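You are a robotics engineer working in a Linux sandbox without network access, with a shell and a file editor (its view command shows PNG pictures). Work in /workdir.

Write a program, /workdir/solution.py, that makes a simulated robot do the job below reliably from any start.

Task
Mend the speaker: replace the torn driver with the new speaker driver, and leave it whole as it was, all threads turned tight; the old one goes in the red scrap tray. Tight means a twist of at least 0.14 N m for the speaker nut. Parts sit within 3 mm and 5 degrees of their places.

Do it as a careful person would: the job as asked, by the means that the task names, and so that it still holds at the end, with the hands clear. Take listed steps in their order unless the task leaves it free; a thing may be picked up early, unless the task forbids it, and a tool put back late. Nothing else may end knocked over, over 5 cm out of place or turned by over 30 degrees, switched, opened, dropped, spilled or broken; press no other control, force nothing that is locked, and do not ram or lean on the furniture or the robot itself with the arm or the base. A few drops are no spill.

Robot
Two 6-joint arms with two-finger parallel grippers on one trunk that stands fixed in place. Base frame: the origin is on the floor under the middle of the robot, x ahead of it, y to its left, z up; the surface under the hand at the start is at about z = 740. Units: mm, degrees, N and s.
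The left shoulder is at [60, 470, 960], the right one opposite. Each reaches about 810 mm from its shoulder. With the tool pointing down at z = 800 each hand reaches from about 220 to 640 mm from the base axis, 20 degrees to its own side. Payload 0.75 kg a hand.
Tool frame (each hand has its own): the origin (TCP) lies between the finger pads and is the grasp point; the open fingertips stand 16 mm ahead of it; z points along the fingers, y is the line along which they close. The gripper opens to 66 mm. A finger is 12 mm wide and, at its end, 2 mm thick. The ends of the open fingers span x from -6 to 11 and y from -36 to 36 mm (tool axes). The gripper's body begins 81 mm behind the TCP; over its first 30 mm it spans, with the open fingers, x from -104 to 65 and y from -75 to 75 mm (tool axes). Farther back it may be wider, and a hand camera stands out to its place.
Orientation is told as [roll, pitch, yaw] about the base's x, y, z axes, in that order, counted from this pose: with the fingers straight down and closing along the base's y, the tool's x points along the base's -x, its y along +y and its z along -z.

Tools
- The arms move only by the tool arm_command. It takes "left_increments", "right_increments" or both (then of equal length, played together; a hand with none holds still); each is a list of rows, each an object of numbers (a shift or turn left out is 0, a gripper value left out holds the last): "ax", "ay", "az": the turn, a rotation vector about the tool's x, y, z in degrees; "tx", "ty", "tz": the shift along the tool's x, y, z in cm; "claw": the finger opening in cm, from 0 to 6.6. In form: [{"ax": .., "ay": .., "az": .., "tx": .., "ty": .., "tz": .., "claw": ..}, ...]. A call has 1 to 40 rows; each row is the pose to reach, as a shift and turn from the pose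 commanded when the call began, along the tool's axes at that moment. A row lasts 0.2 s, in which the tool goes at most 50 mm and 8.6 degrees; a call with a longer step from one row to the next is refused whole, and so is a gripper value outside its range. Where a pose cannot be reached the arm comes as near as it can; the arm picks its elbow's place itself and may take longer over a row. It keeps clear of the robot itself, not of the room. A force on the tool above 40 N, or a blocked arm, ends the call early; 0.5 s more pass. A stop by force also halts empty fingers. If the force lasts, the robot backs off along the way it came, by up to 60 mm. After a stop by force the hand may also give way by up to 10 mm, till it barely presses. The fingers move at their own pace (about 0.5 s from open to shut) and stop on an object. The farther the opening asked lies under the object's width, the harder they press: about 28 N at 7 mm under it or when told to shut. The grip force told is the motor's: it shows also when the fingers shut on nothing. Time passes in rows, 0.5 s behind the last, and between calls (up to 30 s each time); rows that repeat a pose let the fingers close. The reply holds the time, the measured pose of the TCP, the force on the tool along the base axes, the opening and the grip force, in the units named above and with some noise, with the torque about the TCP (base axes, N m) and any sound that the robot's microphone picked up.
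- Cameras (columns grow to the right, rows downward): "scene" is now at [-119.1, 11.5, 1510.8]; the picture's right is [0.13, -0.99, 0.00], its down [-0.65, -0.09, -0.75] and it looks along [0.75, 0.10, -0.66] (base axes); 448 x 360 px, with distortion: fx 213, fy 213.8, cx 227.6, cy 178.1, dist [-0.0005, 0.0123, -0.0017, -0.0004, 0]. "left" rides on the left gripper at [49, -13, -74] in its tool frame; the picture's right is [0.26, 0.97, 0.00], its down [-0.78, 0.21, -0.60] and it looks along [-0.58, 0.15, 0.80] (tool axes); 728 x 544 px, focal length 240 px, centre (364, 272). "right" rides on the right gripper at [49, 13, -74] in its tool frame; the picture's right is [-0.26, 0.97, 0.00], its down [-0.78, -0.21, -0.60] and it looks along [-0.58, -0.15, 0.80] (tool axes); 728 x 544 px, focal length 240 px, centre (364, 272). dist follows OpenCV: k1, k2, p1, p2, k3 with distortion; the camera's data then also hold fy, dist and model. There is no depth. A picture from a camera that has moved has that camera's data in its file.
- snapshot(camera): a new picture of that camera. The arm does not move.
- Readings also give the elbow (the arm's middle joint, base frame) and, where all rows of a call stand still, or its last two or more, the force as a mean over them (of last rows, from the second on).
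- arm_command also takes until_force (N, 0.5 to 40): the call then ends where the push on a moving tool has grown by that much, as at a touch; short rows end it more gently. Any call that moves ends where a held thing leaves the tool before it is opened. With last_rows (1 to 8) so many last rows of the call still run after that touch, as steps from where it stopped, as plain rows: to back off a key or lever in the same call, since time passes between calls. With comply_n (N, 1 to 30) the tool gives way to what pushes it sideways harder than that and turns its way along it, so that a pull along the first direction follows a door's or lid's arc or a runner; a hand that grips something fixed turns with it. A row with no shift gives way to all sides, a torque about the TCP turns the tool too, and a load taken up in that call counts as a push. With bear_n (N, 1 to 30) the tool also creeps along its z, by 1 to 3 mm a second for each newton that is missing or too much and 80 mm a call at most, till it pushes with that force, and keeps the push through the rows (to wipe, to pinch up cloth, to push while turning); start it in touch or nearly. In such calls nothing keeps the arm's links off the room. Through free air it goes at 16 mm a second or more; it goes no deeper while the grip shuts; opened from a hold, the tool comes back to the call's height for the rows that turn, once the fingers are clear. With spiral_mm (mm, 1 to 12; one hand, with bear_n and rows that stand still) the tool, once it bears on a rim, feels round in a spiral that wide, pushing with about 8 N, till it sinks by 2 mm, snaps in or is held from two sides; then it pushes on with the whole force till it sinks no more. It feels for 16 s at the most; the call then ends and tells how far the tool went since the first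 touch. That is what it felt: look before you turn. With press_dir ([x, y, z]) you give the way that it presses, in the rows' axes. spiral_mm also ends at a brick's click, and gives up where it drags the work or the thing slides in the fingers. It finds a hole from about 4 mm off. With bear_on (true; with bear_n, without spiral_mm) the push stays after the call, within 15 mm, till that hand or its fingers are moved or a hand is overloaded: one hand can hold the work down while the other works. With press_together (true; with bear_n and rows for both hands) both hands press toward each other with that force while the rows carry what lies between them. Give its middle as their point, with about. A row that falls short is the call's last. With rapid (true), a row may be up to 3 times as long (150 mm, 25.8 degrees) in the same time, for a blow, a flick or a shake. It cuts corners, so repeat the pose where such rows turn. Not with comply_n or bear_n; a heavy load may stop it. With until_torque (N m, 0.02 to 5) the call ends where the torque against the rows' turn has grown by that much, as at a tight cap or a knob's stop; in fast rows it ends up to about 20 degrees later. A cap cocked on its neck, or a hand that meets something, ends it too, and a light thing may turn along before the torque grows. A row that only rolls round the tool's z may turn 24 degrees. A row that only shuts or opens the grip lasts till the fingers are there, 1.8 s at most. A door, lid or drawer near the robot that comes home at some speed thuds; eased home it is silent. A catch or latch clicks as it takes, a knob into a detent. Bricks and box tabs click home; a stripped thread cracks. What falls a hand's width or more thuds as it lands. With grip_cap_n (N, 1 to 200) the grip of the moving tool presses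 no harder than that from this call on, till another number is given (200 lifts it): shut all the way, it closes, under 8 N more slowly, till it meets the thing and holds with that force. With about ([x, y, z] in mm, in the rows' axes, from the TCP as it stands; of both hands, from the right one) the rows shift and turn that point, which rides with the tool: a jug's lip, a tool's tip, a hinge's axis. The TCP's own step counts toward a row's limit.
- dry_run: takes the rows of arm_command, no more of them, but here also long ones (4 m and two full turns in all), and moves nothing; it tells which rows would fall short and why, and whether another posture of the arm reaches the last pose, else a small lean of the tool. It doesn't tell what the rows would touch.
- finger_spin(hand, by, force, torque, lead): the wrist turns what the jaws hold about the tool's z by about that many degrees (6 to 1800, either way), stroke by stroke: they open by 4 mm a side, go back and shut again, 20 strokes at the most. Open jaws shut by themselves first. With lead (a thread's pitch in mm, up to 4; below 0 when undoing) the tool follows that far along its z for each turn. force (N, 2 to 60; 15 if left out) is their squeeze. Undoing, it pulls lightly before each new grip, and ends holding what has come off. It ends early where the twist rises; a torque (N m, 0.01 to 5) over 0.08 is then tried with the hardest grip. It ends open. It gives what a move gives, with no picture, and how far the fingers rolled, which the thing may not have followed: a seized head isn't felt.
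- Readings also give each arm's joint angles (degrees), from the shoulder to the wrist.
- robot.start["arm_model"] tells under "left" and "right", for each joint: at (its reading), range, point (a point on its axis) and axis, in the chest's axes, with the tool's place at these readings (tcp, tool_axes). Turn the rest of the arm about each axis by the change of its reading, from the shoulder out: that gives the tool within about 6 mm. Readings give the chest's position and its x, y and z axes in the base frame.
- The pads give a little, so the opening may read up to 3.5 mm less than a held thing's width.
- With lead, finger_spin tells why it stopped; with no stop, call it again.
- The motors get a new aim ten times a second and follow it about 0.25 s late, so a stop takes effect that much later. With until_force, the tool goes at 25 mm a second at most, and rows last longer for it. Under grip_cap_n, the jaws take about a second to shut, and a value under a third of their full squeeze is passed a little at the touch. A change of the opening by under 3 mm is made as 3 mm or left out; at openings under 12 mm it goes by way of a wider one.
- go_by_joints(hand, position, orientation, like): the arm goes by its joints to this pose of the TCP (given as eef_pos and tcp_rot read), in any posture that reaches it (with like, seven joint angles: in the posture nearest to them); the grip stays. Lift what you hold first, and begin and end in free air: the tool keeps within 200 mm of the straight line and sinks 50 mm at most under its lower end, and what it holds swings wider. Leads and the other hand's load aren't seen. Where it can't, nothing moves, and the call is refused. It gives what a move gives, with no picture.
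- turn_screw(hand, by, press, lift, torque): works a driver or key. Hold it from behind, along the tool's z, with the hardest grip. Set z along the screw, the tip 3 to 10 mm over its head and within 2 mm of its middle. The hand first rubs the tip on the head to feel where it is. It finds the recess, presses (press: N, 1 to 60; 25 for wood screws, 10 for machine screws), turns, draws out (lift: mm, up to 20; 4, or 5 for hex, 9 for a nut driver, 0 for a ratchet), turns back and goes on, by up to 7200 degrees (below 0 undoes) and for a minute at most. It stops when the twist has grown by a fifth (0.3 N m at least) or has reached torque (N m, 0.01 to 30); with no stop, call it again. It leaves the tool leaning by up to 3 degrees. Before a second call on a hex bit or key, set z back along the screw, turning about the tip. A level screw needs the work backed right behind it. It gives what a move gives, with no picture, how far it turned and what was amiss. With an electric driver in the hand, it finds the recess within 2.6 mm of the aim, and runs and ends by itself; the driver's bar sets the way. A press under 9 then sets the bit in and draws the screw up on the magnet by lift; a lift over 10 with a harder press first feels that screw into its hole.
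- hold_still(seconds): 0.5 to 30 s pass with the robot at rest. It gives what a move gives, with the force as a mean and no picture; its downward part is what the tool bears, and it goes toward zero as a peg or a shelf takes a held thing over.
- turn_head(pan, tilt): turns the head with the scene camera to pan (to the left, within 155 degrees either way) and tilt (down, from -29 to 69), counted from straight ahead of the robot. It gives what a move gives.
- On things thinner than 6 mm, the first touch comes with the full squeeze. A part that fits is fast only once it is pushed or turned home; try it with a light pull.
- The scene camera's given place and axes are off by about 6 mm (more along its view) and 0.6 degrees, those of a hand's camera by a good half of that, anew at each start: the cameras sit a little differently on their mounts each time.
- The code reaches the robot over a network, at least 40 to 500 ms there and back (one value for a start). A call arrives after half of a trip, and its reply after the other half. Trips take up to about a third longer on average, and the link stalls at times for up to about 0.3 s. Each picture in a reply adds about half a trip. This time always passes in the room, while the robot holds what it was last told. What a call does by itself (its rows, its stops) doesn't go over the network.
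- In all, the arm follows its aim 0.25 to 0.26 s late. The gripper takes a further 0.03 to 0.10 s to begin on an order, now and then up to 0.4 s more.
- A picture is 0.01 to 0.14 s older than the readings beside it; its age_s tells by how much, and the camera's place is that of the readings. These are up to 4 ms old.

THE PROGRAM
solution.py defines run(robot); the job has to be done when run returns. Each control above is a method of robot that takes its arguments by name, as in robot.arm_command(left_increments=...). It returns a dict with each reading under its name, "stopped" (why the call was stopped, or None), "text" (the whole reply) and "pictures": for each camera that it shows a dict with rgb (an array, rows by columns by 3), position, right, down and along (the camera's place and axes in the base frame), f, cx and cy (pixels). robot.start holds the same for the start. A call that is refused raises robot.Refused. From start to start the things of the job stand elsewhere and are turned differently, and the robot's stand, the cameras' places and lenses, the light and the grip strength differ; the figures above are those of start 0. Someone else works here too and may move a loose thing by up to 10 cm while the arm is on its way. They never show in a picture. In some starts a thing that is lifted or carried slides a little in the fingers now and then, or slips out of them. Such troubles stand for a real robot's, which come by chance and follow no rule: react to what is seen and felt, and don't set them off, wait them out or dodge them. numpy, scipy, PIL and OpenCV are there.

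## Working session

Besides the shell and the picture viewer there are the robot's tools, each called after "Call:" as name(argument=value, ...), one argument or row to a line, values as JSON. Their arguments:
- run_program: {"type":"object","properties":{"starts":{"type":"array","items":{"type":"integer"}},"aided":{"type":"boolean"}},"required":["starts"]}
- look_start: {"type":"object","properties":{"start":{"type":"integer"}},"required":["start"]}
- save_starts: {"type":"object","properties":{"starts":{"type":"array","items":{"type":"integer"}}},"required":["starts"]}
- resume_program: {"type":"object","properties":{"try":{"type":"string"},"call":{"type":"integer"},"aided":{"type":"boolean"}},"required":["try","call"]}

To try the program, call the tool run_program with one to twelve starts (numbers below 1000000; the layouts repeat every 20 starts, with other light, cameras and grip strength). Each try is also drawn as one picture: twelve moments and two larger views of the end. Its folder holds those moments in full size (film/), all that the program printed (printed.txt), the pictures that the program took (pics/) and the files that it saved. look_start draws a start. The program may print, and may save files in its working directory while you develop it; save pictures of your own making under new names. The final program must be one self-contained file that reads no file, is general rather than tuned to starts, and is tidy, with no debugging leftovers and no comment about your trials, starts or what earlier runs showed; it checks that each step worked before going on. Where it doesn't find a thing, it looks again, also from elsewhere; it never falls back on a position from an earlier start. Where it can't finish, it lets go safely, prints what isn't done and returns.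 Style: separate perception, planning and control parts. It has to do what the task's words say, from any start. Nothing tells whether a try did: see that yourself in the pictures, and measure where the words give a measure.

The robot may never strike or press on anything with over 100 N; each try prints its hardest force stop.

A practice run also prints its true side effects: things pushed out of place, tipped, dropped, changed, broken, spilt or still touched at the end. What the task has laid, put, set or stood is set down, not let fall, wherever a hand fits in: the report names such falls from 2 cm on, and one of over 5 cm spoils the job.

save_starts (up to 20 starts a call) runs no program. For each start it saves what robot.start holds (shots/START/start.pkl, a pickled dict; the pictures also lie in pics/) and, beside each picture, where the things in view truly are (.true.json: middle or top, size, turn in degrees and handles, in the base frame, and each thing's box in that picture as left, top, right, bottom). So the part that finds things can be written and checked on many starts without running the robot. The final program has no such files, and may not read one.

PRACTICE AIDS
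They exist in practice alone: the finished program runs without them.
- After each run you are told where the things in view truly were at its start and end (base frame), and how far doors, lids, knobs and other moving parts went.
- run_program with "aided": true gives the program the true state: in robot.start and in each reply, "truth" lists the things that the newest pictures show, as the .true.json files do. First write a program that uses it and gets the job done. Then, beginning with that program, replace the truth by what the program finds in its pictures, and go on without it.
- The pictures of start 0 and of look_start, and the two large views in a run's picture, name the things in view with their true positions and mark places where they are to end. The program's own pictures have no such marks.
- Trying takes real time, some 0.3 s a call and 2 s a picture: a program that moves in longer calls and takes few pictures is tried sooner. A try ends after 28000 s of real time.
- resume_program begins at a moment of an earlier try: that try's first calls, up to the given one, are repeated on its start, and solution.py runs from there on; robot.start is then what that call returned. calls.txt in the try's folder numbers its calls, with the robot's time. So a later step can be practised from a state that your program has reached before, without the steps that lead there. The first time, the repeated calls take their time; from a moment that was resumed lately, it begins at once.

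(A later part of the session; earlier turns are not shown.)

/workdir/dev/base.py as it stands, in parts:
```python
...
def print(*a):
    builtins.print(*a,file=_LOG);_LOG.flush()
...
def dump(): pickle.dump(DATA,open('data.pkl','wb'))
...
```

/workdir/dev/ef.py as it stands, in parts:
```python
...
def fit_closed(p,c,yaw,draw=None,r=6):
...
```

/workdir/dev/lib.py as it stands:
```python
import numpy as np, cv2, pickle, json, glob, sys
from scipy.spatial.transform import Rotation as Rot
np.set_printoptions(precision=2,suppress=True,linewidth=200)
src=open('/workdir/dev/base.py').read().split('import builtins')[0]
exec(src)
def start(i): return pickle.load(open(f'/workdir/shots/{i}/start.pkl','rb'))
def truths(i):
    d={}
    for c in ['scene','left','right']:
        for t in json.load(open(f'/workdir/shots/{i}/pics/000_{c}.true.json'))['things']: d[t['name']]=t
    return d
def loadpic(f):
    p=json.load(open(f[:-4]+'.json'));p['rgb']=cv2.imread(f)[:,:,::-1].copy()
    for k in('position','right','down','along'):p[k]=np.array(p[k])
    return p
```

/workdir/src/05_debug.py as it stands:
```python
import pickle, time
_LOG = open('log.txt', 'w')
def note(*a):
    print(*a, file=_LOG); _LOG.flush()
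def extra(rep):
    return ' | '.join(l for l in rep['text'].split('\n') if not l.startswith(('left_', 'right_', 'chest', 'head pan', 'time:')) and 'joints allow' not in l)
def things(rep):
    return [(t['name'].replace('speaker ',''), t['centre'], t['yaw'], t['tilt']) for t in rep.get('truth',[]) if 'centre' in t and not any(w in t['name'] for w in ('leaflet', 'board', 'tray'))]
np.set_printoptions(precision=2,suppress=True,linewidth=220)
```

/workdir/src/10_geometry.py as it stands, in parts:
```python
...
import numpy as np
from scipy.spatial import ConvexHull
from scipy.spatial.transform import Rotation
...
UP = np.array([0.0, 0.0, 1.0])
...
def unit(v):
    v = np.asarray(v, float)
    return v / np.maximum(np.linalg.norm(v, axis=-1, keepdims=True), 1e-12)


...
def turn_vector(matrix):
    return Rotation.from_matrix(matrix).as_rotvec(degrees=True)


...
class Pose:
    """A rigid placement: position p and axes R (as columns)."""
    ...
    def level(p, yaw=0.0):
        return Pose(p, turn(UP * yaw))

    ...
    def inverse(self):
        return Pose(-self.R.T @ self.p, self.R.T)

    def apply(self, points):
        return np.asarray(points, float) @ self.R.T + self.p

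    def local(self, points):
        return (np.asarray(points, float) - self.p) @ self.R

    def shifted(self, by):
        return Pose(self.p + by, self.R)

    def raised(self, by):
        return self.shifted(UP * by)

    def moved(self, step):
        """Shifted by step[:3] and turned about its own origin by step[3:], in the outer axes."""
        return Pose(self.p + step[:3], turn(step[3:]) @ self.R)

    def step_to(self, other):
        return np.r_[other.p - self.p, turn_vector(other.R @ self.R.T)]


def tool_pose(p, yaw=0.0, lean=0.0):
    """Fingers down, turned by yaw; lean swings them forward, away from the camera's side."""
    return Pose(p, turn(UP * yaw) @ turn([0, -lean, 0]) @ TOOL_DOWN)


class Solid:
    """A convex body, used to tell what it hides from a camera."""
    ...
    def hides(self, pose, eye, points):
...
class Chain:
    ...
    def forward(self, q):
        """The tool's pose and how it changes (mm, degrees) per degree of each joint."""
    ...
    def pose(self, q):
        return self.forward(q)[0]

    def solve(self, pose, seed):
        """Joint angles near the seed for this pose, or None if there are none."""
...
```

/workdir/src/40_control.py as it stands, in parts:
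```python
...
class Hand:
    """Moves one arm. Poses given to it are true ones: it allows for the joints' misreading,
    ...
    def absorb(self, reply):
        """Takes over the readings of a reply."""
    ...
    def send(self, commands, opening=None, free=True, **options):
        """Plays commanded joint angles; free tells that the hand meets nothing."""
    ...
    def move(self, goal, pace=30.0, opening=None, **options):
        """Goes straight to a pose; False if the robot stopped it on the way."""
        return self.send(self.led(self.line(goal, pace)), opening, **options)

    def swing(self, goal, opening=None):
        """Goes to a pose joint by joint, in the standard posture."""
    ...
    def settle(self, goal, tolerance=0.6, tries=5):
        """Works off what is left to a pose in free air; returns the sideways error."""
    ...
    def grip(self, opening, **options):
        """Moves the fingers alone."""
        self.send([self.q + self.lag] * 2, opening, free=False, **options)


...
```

```bash
cd /workdir; cat dev/fing.py; cat dev/ef.py; cat dev/cal.py | head -80; cat shots/0/pics/000_scene.true.json | head -60
```

```text
__name__='x'
exec(open('/workdir/dev/ef.py').read())
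exec(open('/workdir/dev/cal.py').read().split("for s in (13")[0].split('.read())\n')[1])
def un(p): return np.array([727-p[0]/1.3,543-p[1]/1.3])
pairs=dict(tn=((374,391),(566,441)),tf=((385,369),(567,411)),apex=((361,347),(592,398)),hb_far=((312,119),(717,164)),hb_near=((187,195),(779,280)),kink=((264,243),(706,321)),s1=((177,134),(817,214)),s2=((235,108),(782,166)),s3=((280,88),(755,131)),far=((345,130),(697,163)),outer=((177,283),(800,418)))
Rm,tm=MOUNT['left'];tm=tm+[3.48,-.5,-6.05];p=dict(f=240.3,cx=364,cy=272)
V={}
for k,(a,b) in pairs.items():
    f=lambda x:np.r_[proj(np.array([x+[0,33,0]]),Rm,tm,p)[0][0]-un(a),proj(np.array([x*[1,-1,1]-[0,33,0]]),Rm,tm,p)[0][0]-un(b)]
    r=least_squares(f,np.zeros(3));V[k]=r.x;print(k,r.x.round(1),r.fun.round(1))
from scipy.sparse import lil_matrix
def onplane(px):
    d=Rm@np.r_[(un(px)-[364,272])/240.3,1];n=np.array([0,1,.105]);s=(33+.4-tm@n)/(d@n);return tm+s*d-[0,33,0]
def ony(px,y):
    d=Rm@np.r_[(un(px)-[364,272])/240.3,1];s=(33+y-tm[1])/d[1];return tm+s*d-[0,33,0]
# segment ends; the finger's material lies on the side of 'inside'
def ray(px): return Rm@np.r_[(un(px)-[364,272])/240.3,1]
def tri(a1,a2,b1,b2):
    m=np.array([1,-1,1]);n=np.cross(ray(b1),ray(b2))*m;o=tm*m
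    return [tm+ray(a)*((o-tm)@n)/(ray(a)@n)-[0,33,0] for a in(a1,a2)]
SEG=[(*tri((383,358),(350,170),(569,408),(697,163)),V['apex']),
     (*tri((377,386),(383,373),(566,441),(567,411)),V['apex']),
     (*tri((362,385),(215,304),(570,441),(790,419)),V['apex']),
     (*tri((200,187),(258,151),(717,164),(779,280)),V['s2']),
     (*tri((269,248),(315,298),(706,321),(592,398)),V['outer']),
     (*tri((205,225),(255,239),(765,322),(708,321)),V['outer']),
     (*tri((291,50),(304,85),(769,72),(725,130)),V['s2'])]
S0=np.array([s[:2] for s in SEG]);INS=np.array([s[2] for s in SEG]);print(S0.round(1))
NS=[16,4,16,6,8,6,4];U=S0[:,1]-S0[:,0];U/=np.linalg.norm(U,axis=1)[:,None]
SI=np.concatenate([[i]*n for i,n in enumerate(NS)]);SF=np.concatenate([np.linspace(0,1,n) for n in NS])
def pts(S,w):
    P=S[SI,0]*(1-SF[:,None])+S[SI,1]*SF[:,None]+[0,w/2,0];T=S[SI,1]-S[SI,0];I=INS[SI]+[0,w/2,0];m=[1,-1,1]
    return np.vstack([P,P*m]),np.vstack([T,T*m]),np.vstack([I,I*m])
def cam(h,x):
    R,t=MOUNT[h];return Rot.from_rotvec(x[3:],degrees=True).as_matrix()@R,t+x[:3]
def measure(img,h,x,S,w,rng):
    P,T,I=pts(S,w);R,t=cam(h,x);uv,z=proj(P,R,t,p);d=proj(P+T*.001,R,t,p)[0]-uv;d/=np.linalg.norm(d,axis=1)[:,None];n=np.c_[-d[:,1],d[:,0]]
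    n*=np.sign(((uv-proj(I,R,t,p)[0])*n).sum(1))[:,None]
    s=np.arange(-rng-2,rng+2.01,.5);pr=sample(img,uv[:,None]+s[None,:,None]*n[:,None])
    g=(pr[:,4:]-pr[:,:-4])*(pr[:,:-4]<110);s=s[2:-2];i=np.clip(g.argmax(1),1,len(s)-2);k=np.arange(len(i));a,b,c=g[k,i-1],g[k,i],g[k,i+1]
    off=s[i]+.5*np.clip(.5*(a-c)/np.minimum(a-2*b+c,-1e-9),-1,1)
    ok=(b>14)&(uv[:,0]>4)&(uv[:,0]<723)&(uv[:,1]>4)&(uv[:,1]<539)
    return uv+off[:,None]*n,n,ok
G=[]
for i in range(20):
    st=start(i)
    for h in('left','right'):
        g=dict(i=i,h=h,v=[(st['pictures'][h]['rgb'],st[h+'_grip_width'])])
        if i in(13,19,4): g['v']+=[(d['pic']['rgb'],d['w']) for d in pickle.load(open(f'dev/calb{i}.pkl','rb')) if d['hand']==h and (d['tag']=='w' and d['w']>30)]
        g['v']=[(cv2.GaussianBlur(a.max(2).astype(np.float32),(0,0),.7),w) for a,w in g['v']];G.append(g)
PR=np.array([5,5,5,.5,.5,.5])
def fit1(g,S,x,rngs):
    for rng in rngs:
        M=[measure(im,g['h'],x,S,w,rng) for im,w in g['v']]
        f=lambda y:np.r_[np.concatenate([(((proj(pts(S,w)[0],*cam(g['h'],y),p)[0]-tg)*n).sum(1))[ok] for (tg,n,ok),(im,w) in zip(M,g['v'])]),y/PR*.5]
        r=least_squares(f,x,loss='cauchy',f_scale=max(rng/4,.5));x=r.x
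    return x,(np.abs(r.fun[:-6])<1.5).sum()/len(M),np.median(np.abs(r.fun[:-6]))
S=S0.copy()
for rnd in range(3):
    for g in G:
        c=[fit1(g,S,x0,(40,25,14,8,4)) for x0 in ([np.zeros(6)]+([g['x']] if rnd else []))];g['x'],g['n'],g['med']=max(c,key=lambda a:a[1])
    for rng in(5,3):
        for g in G:g['M']=[measure(im,g['h'],g['x'],S,w,rng) for im,w in g['v']]
        def F(z):
            S=z[:S0.size].reshape(S0.shape);D=S-S0;al=(D*U[:,None]).sum(2)[:,:,None]*U[:,None];o=[(D/10+al*20).ravel()]
            for j,g in enumerate(G):
                y=z[S0.size+6*j:][:6]
                o+=[(((proj(pts(S,w)[0],*cam(g['h'],y),p)[0]-tg)*n).sum(1))[ok] for (tg,n,ok),(im,w) in zip(g['M'],g['v'])]+[y/PR*.5]
            return np.concatenate(o)
        z=np.r_[S.ravel(),np.concatenate([g['x'] for g in G])]
        for it in range(6):
            r=F(z);Jm=np.zeros((len(r),len(z)));lens=np.cumsum([S0.size]+[sum(m[2].sum() for m in g['M'])+6 for g in G])
            for k in range(S0.size): e=z.copy();e[k]+=1e-4;Jm[:,k]=(F(e)-r)/1e-4
            for k in range(6):
                e=z.copy();e[S0.size+k::6]+=1e-4;d=(F(e)-r)/1e-4
                for j in range(len(G)):Jm[lens[j]:lens[j+1],S0.size+6*j+k]=d[lens[j]:lens[j+1]]
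            w=1/(1+(r/.6)**2);z-=np.linalg.solve(Jm.T@(Jm*w[:,None]),Jm.T@(w*r))
        S=z[:S0.size].reshape(S0.shape)
        for j,g in enumerate(G):g['x']=z[S0.size+6*j:][:6]
print(S.round(2).tolist())
for g in G[8:10]+G[26:28]+G[38:]:print(g['i'],g['h'],g['x'],g['n'],'%.2f'%g['med'])
print(np.mean([g['x'] for g in G],0),np.std([g['x'] for g in G],0))
pickle.dump((S,INS,[(g['i'],g['h'],g['x']) for g in G]),open('dev/fing.pkl','wb'))
ims=[]
for g in G[8:10]+G[26:28]:
    im=cv2.cvtColor(np.clip(g['v'][0][0]*1.5,0,255).astype(np.uint8),cv2.COLOR_GRAY2BGR)
    for q,ok in zip(proj(pts(S,66)[0],*cam(g['h'],g['x']),p)[0],g['M'][0][2]):cv2.circle(im,(int(q[0]*8),int(q[1]*8)),12,(0,255,0) if ok else (0,0,255),-1,cv2.LINE_AA,3)
    ims.append(cv2.rotate(im,cv2.ROTATE_180)[:380])
cv2.imwrite('pics/a.png',np.vstack([np.hstack(ims[:2]),np.hstack(ims[2:])]))

print(np.round([g['med'] for g in G],2),[g['n'] for g in G])
exec(open('/workdir/dev/lib.py').read())
from scipy.optimize import least_squares
from scipy.ndimage import map_coordinates
def camT(p):
    R=np.array([p['right'],p['down'],p['along']]).T;U,_,V=np.linalg.svd(R);return U@V,np.array(p['position'],float)
def proj(P,R,t,p):
    c=(P-t)@R;return c[:,:2]/c[:,2:3]*p['f']+[p['cx'],p['cy']],c[:,2]
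def rrect(a,b,r,z,step=4):
    P=[];N=[]
    for sx,sy,a0 in((1,1,0),(-1,1,90),(-1,-1,180),(1,-1,270)):
        for an in np.radians(a0+np.array([15,45,75])):
            n=np.array([np.cos(an),np.sin(an),0]);P.append(np.array([sx*(a-r),sy*(b-r),z])+r*n);N.append(n)
    for s in(1,-1):
        for x in np.arange(-(a-r)+1,a-r,step):P.append([x,s*b,z]);N.append([0,s,0])
        for y in np.arange(-(b-r)+1,b-r,step/2):P.append([s*a,y,z]);N.append([s,0,0])
    P=np.array(P,float);N=np.array(N,float)
    return P,np.cross([0,0,1],N),N
def speaker_edges(eye,r=6):
    P=[];T=[]
    for z,alls in((838,1),(796,0),(750,0)):
        p,t,n=rrect(90,28,r,z);vis=((eye-p)*n).sum(1)/np.linalg.norm(eye-p,axis=1)
        k=(vis<-0.02)|(vis>.1) if alls else vis>.12
        P.append(p[k]);T.append(t[k])
    return np.vstack(P),np.vstack(T)
def sample(img,uv):
    return cv2.remap(img,uv[...,0].astype(np.float32),uv[...,1].astype(np.float32),cv2.INTER_LINEAR,borderMode=cv2.BORDER_REPLICATE)
def search(img,uv,n,rng):
    s=np.arange(-rng-1,rng+1.01,.5)
    tt=np.c_[-n[:,1],n[:,0]]
    pr=sum(sample(img,uv[:,None]+s[None,:,None]*n[:,None]+k*tt[:,None]) for k in(-1,0,1))/3
    g=np.linalg.norm(pr[:,4:]-pr[:,:-4],axis=2);s=s[2:-2]
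    i=np.clip(g.argmax(1),1,len(s)-2);k=np.arange(len(i))
    a,b,c=g[k,i-1],g[k,i],g[k,i+1]
    return s[i]+.5*np.clip(.5*(a-c)/np.minimum(a-2*b+c,-1e-9),-1,1),b
def fit_closed(p,c,yaw,draw=None,r=6):
    img=np.sqrt(cv2.GaussianBlur(p['rgb'].astype(np.float32),(0,0),.8)/255)
    R,t=camT(p);Ro=Rot.from_euler('z',yaw,degrees=True).as_matrix();o=np.r_[c[:2],0]
    R=Ro.T@R;t=Ro.T@(t-o);piv=np.array([0,0,820.])
    g=p['rgb'].astype(float).max(2);dark=cv2.dilate((cv2.GaussianBlur(g,(0,0),1.5)<45).astype(np.uint8),np.ones((7,7)))
    def pose(x):
        d=Rot.from_rotvec(x[3:],degrees=True).as_matrix();return d@R,d@(t-piv)+piv+x[:3]
    def setup(x):
        Rc,tc=pose(x);P,T=speaker_edges(tc,r);uv,z=proj(P,Rc,tc,p);u2,_=proj(P+T*.1,Rc,tc,p)
        k=(z>5)&(uv[:,0]>3)&(uv[:,0]<724)&(uv[:,1]>3)&(uv[:,1]<540)
        k[k]=dark[uv[k,1].astype(int),uv[k,0].astype(int)]==0
        d=(u2-uv)[k];d/=np.linalg.norm(d,axis=1)[:,None]
        return P[k],uv[k],np.c_[-d[:,1],d[:,0]]
    best=None
    rs=np.random.RandomState(0)
    for tr in range(12):
        x=np.zeros(6) if tr==0 else rs.randn(6)*[5,5,3,2,2,2]
        for rng in(14,10,6,4,2.5,2):
            P,uv,n=setup(x);off,st=search(img,uv,n,rng);tg=uv+off[:,None]*n;w=np.clip(st/.05,0,1)
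            f=lambda y:np.r_[((proj(P,*pose(y),p)[0]-tg)*n).sum(1)*w,y/[20,20,20,8,8,8]]
            x=least_squares(f,x,loss='cauchy',f_scale=max(.4,rng/5),max_nfev=10).x
        res=((proj(P,*pose(x),p)[0]-tg)*n).sum(1);sc=((np.abs(res)<.7)*w).mean()
        if best is None or sc>best[0]:best=(sc,x,np.median(np.abs(res)),P,res)
        if sc>.85:break
    sc,x,med,P,res=best
    Rc,tc=pose(x)
    if draw is not None:
        for q,e in zip(proj(P,Rc,tc,p)[0],res):cv2.circle(draw,(int(q[0]*8),int(q[1]*8)),8,(0,255,0) if abs(e)<.7 else (0,0,255),-1,cv2.LINE_AA,3)
    return Ro@Rc,Ro@tc+o,sc,med
if __name__=='__main__':
  for s in (13,19,4):
    D=pickle.load(open(f'/workdir/runs/008_start{s}/data.pkl','rb'));b=truths(s)['speaker body'];ims=[]
    for d in D:
        p=d['pic'];im=p['rgb'][:,:,::-1].copy()
        Rc,tc,sc,med=fit_closed(p,b['centre'],b['yaw'],im);R,t=camT(p);Rt=rpy2R(d['rot'])
        d['true']=(Rc,tc,sc)
        w=Rot.from_matrix(Rc@R.T).as_rotvec(degrees=True)
        tcp=Rc@R.T@(np.array(d['pos'])-t)+tc-d['pos']
        print(s,d['hand'][0],d['tag'],np.array(d['rot']).round(),'%.2f %.2f'%(sc,med),'rot w',w.round(1),'tool',(Rt.T@w).round(1),'tcp w',tcp.round(1),'tool',(Rt.T@tcp).round(1))
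        ims.append(cv2.resize(cv2.rotate(im,cv2.ROTATE_180),None,fx=.5,fy=.5,interpolation=cv2.INTER_AREA))
    pickle.dump(D,open(f'/workdir/dev/cal{s}.pkl','wb'))
    ims.append(ims[0]*0);cv2.imwrite(f'/workdir/pics/cal{s}.png',np.vstack([np.hstack(ims[k:k+5]) for k in range(0,30,5)]))
__name__='x'
exec(open('/workdir/dev/ef.py').read())
MOUNT={}
for h,s in(('left',-1),('right',1)):
    al=np.array([-.577,-.153*s,.8025]);al/=np.linalg.norm(al);ri=np.array([-.256*s,.9666,0]);ri-=al*(ri@al);ri/=np.linalg.norm(ri)
    MOUNT[h]=(np.array([ri,np.cross(al,ri),al]).T,np.array([48.7,12.9*s,-73.8]))
for s in (13,19,4):
  DD=pickle.load(open(f'dev/cal{s}.pkl','rb'));st=start(s);b=truths(s)['speaker body']
  for h in('left','right'):
    K=Kin(st,h);D=[d for d in DD if d['hand']==h]
    for d in D: d['qq']=K.ik(np.array(d['pos']),rpy2R(d['rot']),np.array(d['q'])[J])[0]
    def cam(x,d):
        p,R=K.fk(d['qq']+x[:6]);Rm,tm=MOUNT[h]
        Rc=R@Rot.from_rotvec(x[9:12],degrees=True).as_matrix()@Rm;tc=p+R@(tm+x[6:9])
        o=np.array(b['centre']);Z=Rot.from_euler('z',x[14],degrees=True).as_matrix()
        return Z@Rc,Z@(tc-o)+o+[x[12],x[13],0]
    def res(x,d):
        Rc,tc=cam(x,d);Rt,tt,sc=d['true'];v=np.array([0,0,95.])
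        return np.r_[tt+Rt@v-tc-Rc@v,Rot.from_matrix(Rt@Rc.T).as_rotvec(degrees=True)*2]
    x=np.zeros(15)
    for it in range(3):
        x=least_squares(lambda x:np.r_[np.concatenate([res(x,d) for d in D]),x/np.r_[[4]*6,[4]*3,[.4]*3,.4,.4,.4]*.5],x,loss='cauchy',f_scale=1).x
        if it<2:
          for d in D:
            Rc,tc=cam(x,d);p=dict(d['pic']);p.update(right=Rc[:,0],down=Rc[:,1],along=Rc[:,2],position=tc)
            if np.abs(res(x,d)).max()>1.5:
                a=fit_closed(p,b['centre'],b['yaw']);old=d['true'];r0=np.abs(res(x,d)).max();d['true']=a[:3]
                if np.abs(res(x,d)).max()>r0:d['true']=old
    print(s,h,'dq',x[:6],'cam',x[6:9],x[9:12],x[12:])
    if h=='left' and s!=4:
      for d in D:
        R,t=camT(d['pic']);p,Rr=K.fk(d['qq'])
        print('   ',d['tag'],'%.2f'%d['true'][2],res(x,d).round(1),'rep mount',(Rr.T@(t-p)).round(1))
    for d in D:d['model']=cam(x,d);d['x']=x
  pickle.dump(DD,open(f'dev/calb{s}.pkl','wb'))
{"time_s": 0.0, "things": [{"name": "speaker body", "centre": [518.0, 199.0, 789.0], "size": [180.0, 56.0, 79.0], "yaw": -121.0, "tilt": 0, "foot_top_z": [750.0, 829.0], "box": [187, 199, 224, 223]}, {"name": "speaker driver", "centre": [446.0, -21.0, 763.0], "size": [40.0, 40.0, 26.0], "yaw": 27.0, "tilt": 0, "foot_top_z": [750.0, 776.0], "box": [247, 221, 256, 231]}, {"name": "speaker grille", "centre": [518.0, 199.0, 817.0], "size": [180.0, 56.0, 42.0], "yaw": -121.0, "tilt": 0, "foot_top_z": [796.0, 838.0], "box": [185, 185, 223, 217]}, {"name": "red scrap tray", "top": [558.0, -215.0, 744.0], "size": [80.0, 90.0], "yaw": -94.0}, {"name": "work board", "centre": [541.0, 184.0, 745.0], "size": [630.0, 550.0, 10.0], "yaw": -94.0, "tilt": 0, "foot_top_z": [740.0, 750.0], "box": [115, 168, 277, 278]}, {"name": "speaker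 leaflet", "centre": [714.0, 173.0, 883.0], "size": [420.0, 193.0, 265.0], "yaw": -94.0, "tilt": 0, "foot_top_z": [750.0, 1015.0], "box": [174, 129, 264, 201]}, {"name": "scrap tray", "centre": [558.0, -215.0, 750.0], "size": [90.0, 100.0, 20.0], "yaw": -94.0, "tilt": 0, "foot_top_z": [740.0, 760.0], "box": [284, 203, 306, 224]}]}
```

View /workdir/start0/pics/000_scene.png

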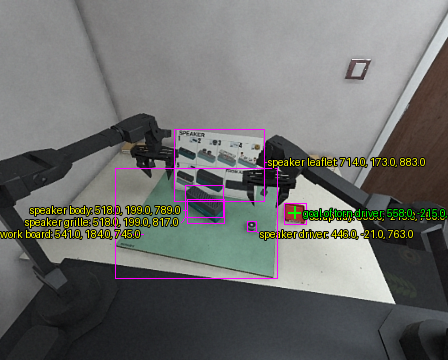

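View /workdir/start0/pics/000_left.png

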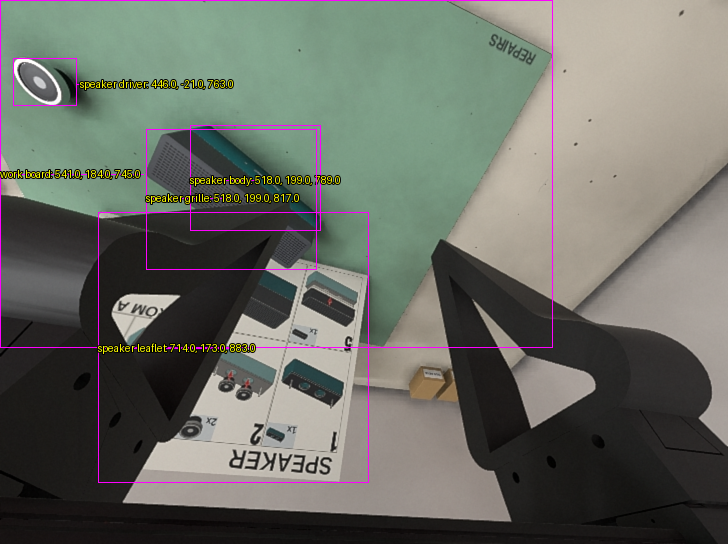

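```bash
cd /workdir; cat > /tmp/a.py <<'E'
exec(open('/workdir/dev/lib.py').read())
for i in range(20):
    t=truths(i);print(i,t['speaker body']['centre'][:2],t['speaker body']['yaw'],'drv',t['speaker driver']['centre'][:2],'tray',t['scrap tray']['centre'][:2] if 'scrap tray' in t else None,'board',t['work board']['centre'][:2],t['work board']['yaw'],'leaf',t['speaker leaflet']['centre'][:2])
for s in (13,19,4):
    D=pickle.load(open(f'dev/calb{s}.pkl','rb'))
    for h in('left','right'):
        print(s,h,[d['x'] for d in D if d['hand']==h][0].round(2).tolist())
S,INS,G=pickle.load(open('dev/fing.pkl','rb'))
print([ (g[0],g[1],g[2].round(2).tolist()) for g in G if g[0] in (4,13,19)])
E
python3 /tmp/a.py; cat dev/base.py | head -70
```

```text
0 [518.0, 199.0] -121.0 drv [446.0, -21.0] tray [558.0, -215.0] board [541.0, 184.0] -94.0 leaf [714.0, 173.0]
import numpy as np, cv2, pickle
from scipy.spatial.transform import Rotation as Rot
R0=np.diag([-1.,1.,-1.])
def rpy2R(r): return Rot.from_euler('xyz',r,degrees=True).as_matrix()@R0
def R2rpy(R): return Rot.from_matrix(R@R0).as_euler('xyz',degrees=True)
class Arm:
    def __init__(s,robot,hand,rep=None):
        s.r=robot;s.h=hand;s.last=rep or robot.start
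        s.p=np.array(s.last[hand+'_eef_pos'],float);s.R=rpy2R(s.last[hand+'_tcp_rot'])
    def meas(s):
        return np.array(s.last[s.h+'_eef_pos'],float),rpy2R(s.last[s.h+'_tcp_rot'])
    def rows(s,p,R,step=30,astep=7,claw=None,hold=0):
        d=s.R.T@(np.array(p)-s.p); rv=Rot.from_matrix(s.R.T@R).as_rotvec(degrees=True)
        n=int(max(1,np.ceil(np.linalg.norm(d)/step),np.ceil(np.linalg.norm(rv)/astep)))
        rows=[]
        for k in list(range(1,n+1))+[n]*hold:
            f=k/n
            row=dict(tx=d[0]*f/10,ty=d[1]*f/10,tz=d[2]*f/10,ax=rv[0]*f,ay=rv[1]*f,az=rv[2]*f)
            if claw is not None: row['claw']=claw/10
            rows.append({a:float(b) for a,b in row.items()})
        return rows
    def move(s,p,R=None,step=30,astep=7,claw=None,hold=0,**kw):
        R=s.R if R is None else R
        rows=s.rows(p,R,step,astep,claw,hold)
        s.last=s.r.arm_command(**{s.h+'_increments':rows},**kw)
        s.p=np.array(p,float);s.R=R
        return s.last
    def show(s,tag=''):
        l=s.last;h=s.h
        print(tag,'t',l['time'],'cmd',s.p.round(1),R2rpy(s.R).round(1),'meas',l[h+'_eef_pos'],l[h+'_tcp_rot'],'F',l[h+'_force'],'T',l[h+'_ft_torque'],'w',l[h+'_grip_width'],l[h+'_grasp_force'],'stop',l['stopped'])
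def truth(rep,name):
    return [t for t in rep['truth'] if t['name']==name]
J=[0,1,3,4,5,6]
class Kin:
    def __init__(s,start,hand):
        m=start['arm_model'][hand]
        s.c=np.array(start['chest position'],float);s.A=np.array(start['chest axes'],float).T
        s.at=np.array(m['at'])[J];s.rng=np.array(m['range'])[J]
        s.pt=np.array(m['point'])[J]@s.A.T+s.c;ax=np.array(m['axis'])[J]@s.A.T;s.ax=ax/np.linalg.norm(ax,axis=1)[:,None]
        s.tcp=s.A@np.array(m['tcp'])+s.c
        U,_,V=np.linalg.svd(s.A@np.array(m['tool_axes']).T);s.T=U@V
    def fk(s,q,jac=False):
        R=np.eye(3);t=np.zeros(3);P=[];W=[]
        for i in range(6):
            P.append(R@s.pt[i]+t);W.append(R@s.ax[i])
            r=cv2.Rodrigues(s.ax[i]*np.radians(q[i]-s.at[i]))[0]
            t=t+R@(s.pt[i]-r@s.pt[i]);R=R@r
        p=R@s.tcp+t
        if jac:
            P=np.array(P);W=np.array(W)
            return p,R@s.T,np.vstack([np.cross(W,p-P).T*np.pi/180,W.T])
        return p,R@s.T
    def ik(s,p,R,q0):
        q=np.array(q0,float)
        for _ in range(60):
            a,B,Jm=s.fk(q,True)
            e=np.r_[p-a,Rot.from_matrix(R@B.T).as_rotvec(degrees=True)]
            if np.abs(e).max()<1e-4: break
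            d=np.linalg.solve(Jm.T@Jm+1e-4*np.eye(6),Jm.T@e)
            q+=d*min(1,15/np.abs(d).max())
        return q,np.abs(e).max()
def settle(A,p,R,n=4,tol=1.0,g=1.0,**kw):
    p=np.array(p,float)
    for i in range(n):
        a,B=A.meas();e=p-a;w=Rot.from_matrix(R@B.T).as_rotvec()
        if np.linalg.norm(e)<tol and np.degrees(np.linalg.norm(w))<0.6: break
        A.move(A.p+g*e,Rot.from_rotvec(g*w).as_matrix()@A.R,hold=1,**kw)
def things(rep): return [(t['name'][8:],t['centre'],t['yaw'],t['tilt']) for t in rep['truth'] if 'centre' in t and not any(w in t['name'] for w in('leaflet','board','tray'))]
import builtins
_LOG=open('log.txt','w')Traceback (most recent call last):
  File "/tmp/a.py", line 3, in <module>
    t=truths(i);print(i,t['speaker body']['centre'][:2],t['speaker body']['yaw'],'drv',t['speaker driver']['centre'][:2],'tray',t['scrap tray']['centre'][:2] if 'scrap tray' in t else None,'board',t['work board']['centre'][:2],t['work board']['yaw'],'leaf',t['speaker leaflet']['centre'][:2])
                                                                                                                                                                                                                                                                 ~^^^^^^^^^^^^^^^^^^^
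KeyError: 'speaker leaflet'
```

```bash
cd /workdir; sed -i "s/,'leaf',t\['speaker leaflet'\]\['centre'\]\[:2\]//" /tmp/a.py; python3 /tmp/a.py
```

```text
0 [518.0, 199.0] -121.0 drv [446.0, -21.0] tray [558.0, -215.0] board [541.0, 184.0] -94.0
1 [492.0, 384.0] -72.0 drv [509.0, 171.0] tray [565.0, -197.0] board [542.0, 226.0] -91.0
2 [437.0, 280.0] -131.0 drv [552.0, 124.0] tray [547.0, -194.0] board [551.0, 243.0] -93.0
3 [476.0, 279.0] -107.0 drv [308.0, 161.0] tray [390.0, -284.0] board [463.0, 148.0] -92.0
4 [422.0, 101.0] -120.0 drv [393.0, -67.0] tray [398.0, -292.0] board [452.0, 130.0] -91.0
5 [462.0, 209.0] -113.0 drv [336.0, 98.0] tray [452.0, -304.0] board [479.0, 125.0] -89.0
6 [428.0, 383.0] -137.0 drv [392.0, 137.0] tray [444.0, -163.0] board [448.0, 240.0] -91.0
7 [521.0, -102.0] -87.0 drv [445.0, 188.0] tray [450.0, -361.0] board [527.0, 99.0] -89.0
8 [456.0, 229.0] -72.0 drv [430.0, 22.0] tray [427.0, -215.0] board [454.0, 206.0] -88.0
9 [308.0, -23.0] -100.0 drv [451.0, 195.0] tray [404.0, -289.0] board [468.0, 144.0] -90.0
10 [410.0, 86.0] -110.0 drv [394.0, -73.0] tray [475.0, -382.0] board [447.0, 18.0] -90.0
11 [429.0, 184.0] -58.0 drv [598.0, 269.0] tray [544.0, -235.0] board [585.0, 189.0] -94.0
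12 [326.0, 106.0] -88.0 drv [393.0, 342.0] tray [322.0, -188.0] board [461.0, 208.0] -88.0
13 [448.0, 166.0] -133.0 drv [498.0, -118.0] tray [436.0, -394.0] board [521.0, 68.0] -86.0
14 [399.0, 286.0] -73.0 drv [452.0, 108.0] tray [566.0, -235.0] board [495.0, 175.0] -90.0
15 [412.0, 229.0] -65.0 drv [476.0, 20.0] tray [545.0, -238.0] board [577.0, 169.0] -86.0
16 [519.0, 265.0] -69.0 drv [402.0, 249.0] tray [532.0, -178.0] board [526.0, 268.0] -89.0
17 [507.0, 185.0] -58.0 drv [583.0, 17.0] tray [589.0, -324.0] board [547.0, 97.0] -86.0
18 [402.0, 194.0] -43.0 drv [459.0, -58.0] tray [427.0, -270.0] board [478.0, 143.0] -84.0
19 [390.0, 91.0] -59.0 drv [522.0, -113.0] tray [530.0, -321.0] board [522.0, 89.0] -92.0
13 left [0.96, 0.26, -0.1, -2.24, -1.95, 0.64, -0.93, 5.15, 4.56, 0.19, -0.15, -0.04, -5.63, 0.03, 1.06]
13 right [-0.51, -1.99, 5.33, -0.92, -3.58, 0.87, -7.28, 7.38, 0.2, 0.41, 0.39, -0.03, -0.03, -0.02, -0.13]
19 left [-1.31, 0.16, -0.61, 2.34, 2.04, -0.09, 3.48, -0.5, -6.05, 0.2, -0.14, -0.0, 0.22, -0.19, -0.46]
19 right [1.49, 0.82, -0.06, -4.05, -0.6, 1.98, -3.47, -1.43, -1.18, -0.15, 0.04, 0.02, 0.0, 0.01, 0.01]
4 left [-1.33, -1.83, 2.64, 4.13, -4.5, 0.15, 4.29, 7.83, -0.29, -0.25, -0.31, -0.04, -0.22, 0.21, 0.1]
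4 right [1.27, 1.12, -2.69, -3.69, 2.09, -3.34, 4.81, 2.82, -1.62, 0.14, 0.29, -0.04, 0.01, 0.02, 0.02]
[(4, 'left', [-0.9, -0.11, -0.0, -0.35, -0.35, -0.1]), (4, 'right', [3.35, 1.87, -4.56, -0.09, 0.45, 0.01]), (13, 'left', [-0.21, 5.03, 3.99, 0.22, -0.03, -0.1]), (13, 'right', [2.95, 2.34, 1.03, -0.37, 0.08, -0.19]), (19, 'left', [4.18, -1.21, -6.76, 0.08, -0.07, -0.26]), (19, 'right', [-0.74, -1.08, 3.73, -0.17, -0.36, -0.44])]
```

```bash
cd /workdir; cat > src/20_camera.py <<'E'


# =============================================================================
# Perception: cameras
# =============================================================================

MIRROR = np.array([1.0, -1.0, 1.0])

# Edges of the +y finger in the tool's frame, y counted from half the opening:
# the two ends, a point in the material beside the edge, and the number of samples.
FINGER_EDGES = [
    ((-3.24, 0.64, 9.11), (-21.98, 5.81, -43.19), (3.4, 1.7, -2.9), 16),
    ((6.03, 0.02, 15.89), (0.87, -0.05, 15.76), (3.4, 1.7, -2.9), 4),
    ((8.57, 2.65, 16.30), (18.02, 21.73, -29.45), (3.4, 1.7, -2.9), 16),
    ((14.51, 7.67, -55.75), (1.51, 7.38, -55.85), (1.3, 6.9, -61.9), 6),
    ((9.95, 6.36, -40.62), (7.48, 4.26, -25.70), (21.7, 19.6, -39.0), 8),
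    ((15.13, 7.25, -48.15), (10.06, 6.58, -42.74), (21.7, 19.6, -39.0), 4),
    ((-18.02, 7.67, -65.13), (-18.11, 7.61, -59.15), (1.3, 6.9, -61.9), 4),
]
FINGER_PARTS = [
    [(-1, 0, 16), (8.5, 0, 16), (-1, 2.6, 16), (8.5, 2.6, 16), (-23, 6, -45), (15, 6, -45),
     (19, 23, -31), (-23, 27, -45)],
    [(19, 20, -29), (29, 30, -42), (29, 30, -56), (22, 8, -48), (22, 8, -70), (-23, 6, -43),
     (-23, 6, -80), (-23, 60, -80), (27, 60, -70), (27, 60, -45)],
]


def sample(image, pixels):
    pixels = np.asarray(pixels, np.float32)
    return cv2.remap(image, pixels[..., 0], pixels[..., 1], cv2.INTER_LINEAR, borderMode=cv2.BORDER_REPLICATE)


def peaks(profiles, places):
    """Where each row of profiles is highest, between its samples, and how high."""
    best = np.clip(profiles.argmax(axis=1), 1, len(places) - 2)
    before, top, after = (profiles[np.arange(len(best)), best + k] for k in (-1, 0, 1))
    part = np.clip(0.5 * (before - after) / np.minimum(before - 2 * top + after, -1e-9), -1, 1)
    return places[best] + part * (places[1] - places[0]), top


class Lens:
    """A pinhole camera; its frame has x to the right, y down and z along the view."""

    def __init__(self, picture):
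        self.f, self.centre = float(picture["f"]), np.array([picture["cx"], picture["cy"]], float)
        self.size = np.array(picture["rgb"].shape[1::-1])

    def project(self, camera, points):
        seen = camera.local(points)
        return seen[..., :2] / np.maximum(seen[..., 2:], 1.0) * self.f + self.centre

    def rays(self, camera, pixels):
        flat = (np.asarray(pixels, float) - self.centre) / self.f
        return np.concatenate([flat, np.ones_like(flat[..., :1])], axis=-1) @ camera.R.T

    def on_level(self, camera, pixels, height):
        rays = self.rays(camera, pixels)
        return camera.p + rays * (height - camera.p[2]) / np.minimum(rays[..., 2:], -1e-3)

    def inside(self, pixels, margin=4):
        return ((pixels > margin) & (pixels < self.size - 1 - margin)).all(axis=-1)


def nominal_mount(side):
    """A hand camera's place in the tool's frame, as designed."""
    sign = -1 if side == "left" else 1
    along = unit([-0.577, -0.153 * sign, 0.8025])
    down = unit(np.cross(along, [-0.256 * sign, 0.9666, 0]))
    return Pose([48.7, 12.9 * sign, -73.8], np.c_[np.cross(down, along), down, along])


def finger_samples(opening):
    """Points on both fingers' edges, the edges' directions and points in the material."""
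    rows = [np.r_[np.add(a, share * np.subtract(b, a)), unit(np.subtract(b, a)), solid]
            for a, b, solid, count in FINGER_EDGES for share in np.linspace(0, 1, count)]
    rows = np.array(rows).reshape(-1, 3, 3) + np.array([[0, 1, 0], [0, 0, 0], [0, 1, 0]]) * opening / 2
    return np.vstack([rows, rows * MIRROR]).transpose(1, 0, 2)


def finger_solids(opening):
    return [Solid((np.array(part) + [0, opening / 2, 0]) * flip, 1.0)
            for part in FINGER_PARTS for flip in (1, MIRROR)]


def fit_mount(side, picture, opening):
    """Finds a hand camera's true place from the fingers in its picture; also the share of edges found."""
    lens, nominal = Lens(picture), nominal_mount(side)
    image = cv2.GaussianBlur(picture["rgb"].max(axis=2).astype(np.float32), (0, 0), 0.7)
    points, directions, solid = finger_samples(opening)
    spread = np.array([5, 5, 5, 0.5, 0.5, 0.5])
    change = np.zeros(6)
    for reach in (40, 25, 14, 8, 4):
        mount = nominal.moved(change)
        pixels = lens.project(mount, points)
        normals = unit(lens.project(mount, points + 0.01 * directions) - pixels)[:, ::-1] * [-1, 1]
        normals *= np.sign(((pixels - lens.project(mount, solid)) * normals).sum(axis=1))[:, None]
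        places = np.arange(-reach - 2, reach + 2.01, 0.5)
        profiles = sample(image, pixels[:, None] + places[:, None] * normals[:, None])
        shifts, steps = peaks((profiles[:, 4:] - profiles[:, :-4]) * (profiles[:, :-4] < 110), places[2:-2])
        found = (steps > 14) & lens.inside(pixels)
        targets = pixels + shifts[:, None] * normals

        def misses(x):
            gaps = ((lens.project(nominal.moved(x), points) - targets) * normals).sum(axis=1)
            return np.r_[gaps[found], 0.5 * x / spread]

        change = least_squares(misses, change, loss="cauchy", f_scale=max(reach / 4, 0.5)).x
    return nominal.moved(change), float((np.abs(misses(change)[:-6]) < 1.0).sum() / len(points))
E
sed -i 's/^from scipy.spatial import ConvexHull/from scipy.optimize import least_squares\nfrom scipy.spatial import ConvexHull/' src/10_geometry.py
cat > dev/env.py <<'E'
import glob,os,pickle,json,sys,time
os.chdir('/tmp')
for _f in sorted(glob.glob('/workdir/src/[1-9]*.py')): exec(compile(open(_f).read(),_f,'exec'))
os.chdir('/workdir')
def note(*a): print(*a)
np.set_printoptions(precision=2,suppress=True,linewidth=220)
def start(i): return pickle.load(open(f'/workdir/shots/{i}/start.pkl','rb'))
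def truths(i):
    d={}
    for c in ['scene','left','right']:
        for t in json.load(open(f'/workdir/shots/{i}/pics/000_{c}.true.json'))['things']: d[t['name']]=t
    return d
def dots(im,uv,col,r=1):
    for q in np.asarray(uv).reshape(-1,2):
        if np.abs(q).max()<3000: cv2.circle(im,(int(q[0]*8),int(q[1]*8)),int(8*r),col,-1,cv2.LINE_AA,3)
def grid(ims,cols,out,sc=1.0):
    ims=[cv2.resize(i,None,fx=sc,fy=sc,interpolation=cv2.INTER_AREA if sc<1 else cv2.INTER_CUBIC) if sc!=1 else i for i in ims]
    while len(ims)%cols: ims.append(ims[0]*0)
    cv2.imwrite(out,np.vstack([np.hstack(ims[i:i+cols]) for i in range(0,len(ims),cols)]))
E
cat > /tmp/a.py <<'E'
exec(open('/workdir/dev/env.py').read())
ims=[]
for i in range(20):
    st=start(i)
    for h in('left','right'):
        p=st['pictures'][h];t=time.time()
        m,s=fit_mount(h,p,st[h+'_grip_width']);print(i,h,nominal_mount(h).step_to(m),round(s,2),round(time.time()-t,2))
        if i in(4,13):
            im=p['rgb'][:,:,::-1].copy();L=Lens(p)
            g=np.stack(np.meshgrid(np.arange(0,728,6),np.arange(0,544,6)),-1).reshape(-1,2).astype(float)
            P=m.p+L.rays(m,g)*300
            hid=np.any([s.hides(Pose(),m.p,P) for s in finger_solids(66)],0)
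            dots(im,g[hid],(0,0,255),.8);dots(im,L.project(m,finger_samples(66)[0]),(0,255,0),1.3);ims.append(cv2.rotate(im,cv2.ROTATE_180))
grid(ims,2,'pics/a.png')
E
python3 /tmp/a.py | awk 'NR%3==0'
```

```text
1 left [-2.12  1.08  3.33  0.15  0.18 -0.27] 0.85 0.03
2 right [ 3.69 -0.65 -2.43 -0.07  0.14 -0.49] 0.79 0.03
4 left [-1.58 -0.1   0.73 -0.34 -0.37 -0.09] 0.85 0.03
5 right [-3.4   0.28 -0.83 -0.29  0.03  0.08] 0.78 0.03
7 left [-1.08  3.58  1.48 -0.08  0.21  0.13] 0.9 0.03
8 right [-1.24  2.83 -3.99  0.04  0.03  0.02] 0.78 0.03
10 left [-2.47 -2.01  2.05  0.11  0.07 -0.16] 0.82 0.03
11 right [-2.96 -0.74  5.34  0.18  0.31  0.14] 0.78 0.03
13 left [-0.86  5.04  4.78  0.24 -0.08 -0.08] 0.87 0.03
14 right [ 6.62 -0.8  -6.41 -0.08 -0.03 -0.22] 0.81 0.03
16 left [ 4.81 -1.89 -2.97 -0.22 -0.09 -0.1 ] 0.86 0.03
17 right [ 1.85  1.82 -1.76 -0.17 -0.07 -0.42] 0.84 0.03
19 left [ 3.45 -1.28 -5.98  0.06 -0.07 -0.29] 0.86 0.03
```

View /workdir/pics/a.png

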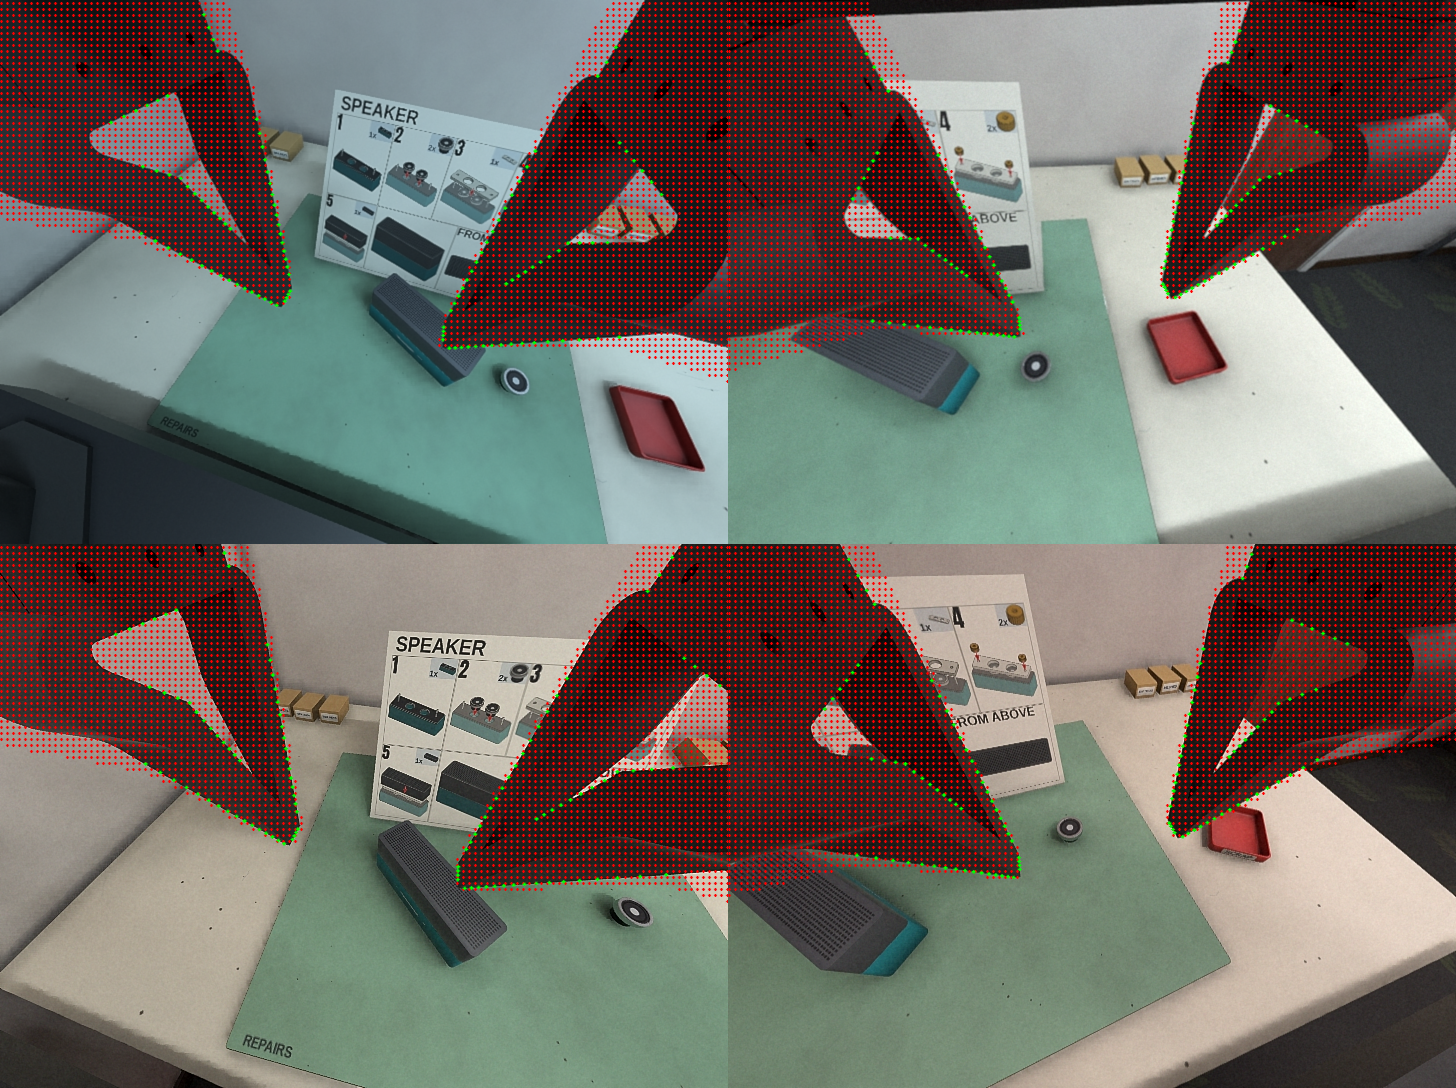

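```bash
cd /workdir; python3 - <<'E'
s=open('dev/ef.py').read()
s=s.split("if __name__")[0].split('\n',1)[1].replace('sample(','sample0(').replace('Rot.','Rotation.')
open('dev/hack.py','w').write(s+'''
DATA=[]
def snap(H,tag=''):
    rep=H.robot.snapshot(camera=H.side);p=rep['pictures'][H.side]
    DATA.append(dict(tag=tag,side=H.side,pic=p,q=H.q.copy(),offset=H.offset.copy(),w=H.opening,truth=rep.get('truth'),mount=(H.mount.p,H.mount.R)))
    note('SNAP',len(DATA)-1,tag,H.side,things(rep));return p
def save(): pickle.dump(DATA,open('data.pkl','wb'))
def calib(H,sp,tag=''):
    p=dict(snap(H,tag));c=H.pose@H.mount
    p.update(right=c.R[:,0],down=c.R[:,1],along=c.R[:,2],position=c.p)
    Rc,tc,sc,med=fit_closed(p,sp.p,sp.yaw)
    T=Pose(tc,Rc)@H.mount.inverse();note('CAL',H.side,round(sc,2),H.pose.step_to(T))
    if sc>.5:
        q=H.q+H.offset;o=H.offset.copy()
        for k in range(6):
            t,J=H.chain.forward(H.q+o);W=np.array([1,1,1,3,3,3.])[:,None]*3
            o+=np.linalg.solve((J*W).T@(J*W)+np.eye(6)/9,(J*W).T@(W[:,0]*t.step_to(T))-(o-H.offset)/9)
        H.offset=o;note('  off',o,H.pose.step_to(T))
def setup(robot):
    L=Hand(robot,'left');R=Hand(robot,'right')
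    for H in(L,R):H.mount=fit_mount(H.side,robot.start['pictures'][H.side],H.opening)[0]
    return L,R
''')
E
cat > dev/e2.py <<'E'
def run(robot):
    try: job(robot)
    finally: save()
def job(robot):
    L,R=setup(robot)
    b=[t for t in robot.start['truth'] if t['name']=='speaker body'][0]
    sp=Pose.level([*b['centre'][:2],0],b['yaw']+180);yaw=sp.yaw
    L.swing(tool_pose([330,400,1000]))
    R.swing(tool_pose(sp.apply([-90,0,920]),yaw,15));calib(R,sp);calib(R,sp)
    hold=tool_pose(sp.apply([-55,0,779]),yaw,55)
    pre=hold.shifted(-hold.R[:,2]*70+UP*20)
    R.swing(pre);calib(R,sp)
    pre=hold.shifted(sp.R[:,0]*-60+UP*8)
    R.move(pre);calib(R,sp);R.settle(pre,1.0)
    L.swing(tool_pose(sp.apply([30,0,920]),yaw,0));calib(L,sp);calib(L,sp)
    pull=tool_pose(sp.apply([0,0,822]),yaw,-15)
    L.move(pull.raised(45));calib(L,sp);L.settle(pull.raised(45),1.0)
    R.move(hold,10);snap(R,'hold')
    R.grip(0);snap(R,'held')
    L.move(pull,10);snap(L,'pull');L.grip(0)
    R.send([R.q+R.lag]*8,free=False,bear_n=20,bear_on=True,press_dir=list(map(float,R.pose.R.T@-UP)))
    c=L.chain.pose(L.q+L.lag)
    for k in range(1,12):
        L.send([L.chain.solve(c.raised(8*k-4),L.q),L.chain.solve(c.raised(8*k),L.q)],free=False)
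        rep=robot.hold_still(seconds=.5);L.absorb(rep);R.absorb(rep)
        note('UP',k,L.pose.p,L.force,R.pose.p,R.force,things(rep))
        if k%2==0: snap(R,'up')
        if L.pose.p[2]>850: break
    snap(R,'off');snap(L,'off');robot.snapshot(camera='scene')
E
cat > b.sh <<'E'
cat src/10_geometry.py src/05_debug.py src/20_camera.py src/40_control.py dev/hack.py dev/$1.py > solution.py
E
sh b.sh e2
```

```text
(no output)
```

Call:
run_program(
  starts=[12],
  aided=true,
)

```text
start 12: the program ran to its end; ended at 56 s after 54 calls; force stops 1, the hardest at 40 N; side effects: sk body is still touched; sk grille is still touched; picture: runs/010_start12/film.png
truly, at the start (base frame, mm): speaker body middle [326.0, 106.0, 789.0], turned -88.0 degrees; speaker driver middle [393.0, 342.0, 763.0], turned -19.0 degrees; speaker grille middle [326.0, 106.0, 817.0], turned -88.0 degrees; red scrap tray top [322.0, -188.0, 744.0], turned -74.0 degrees; scrap tray middle [322.0, -188.0, 750.0], turned -74.0 degrees; work board middle [461.0, 208.0, 745.0], turned -88.0 degrees; speaker leaflet middle [635.0, 213.0, 883.0], turned -88.0 degrees
truly, at the end (base frame, mm): speaker body middle [318.0, 122.0, 819.0], turned -88.0 degrees; speaker driver middle [393.0, 342.0, 763.0], turned -19.0 degrees; speaker grille middle [319.0, 120.0, 847.0], turned -88.0 degrees; red scrap tray top [322.0, -188.0, 744.0], turned -74.0 degrees; work board middle [461.0, 208.0, 745.0], turned -88.0 degrees; scrap tray middle [322.0, -188.0, 750.0], turned -74.0 degrees; speaker leaflet middle [635.0, 213.0, 883.0], turned -88.0 degrees
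```

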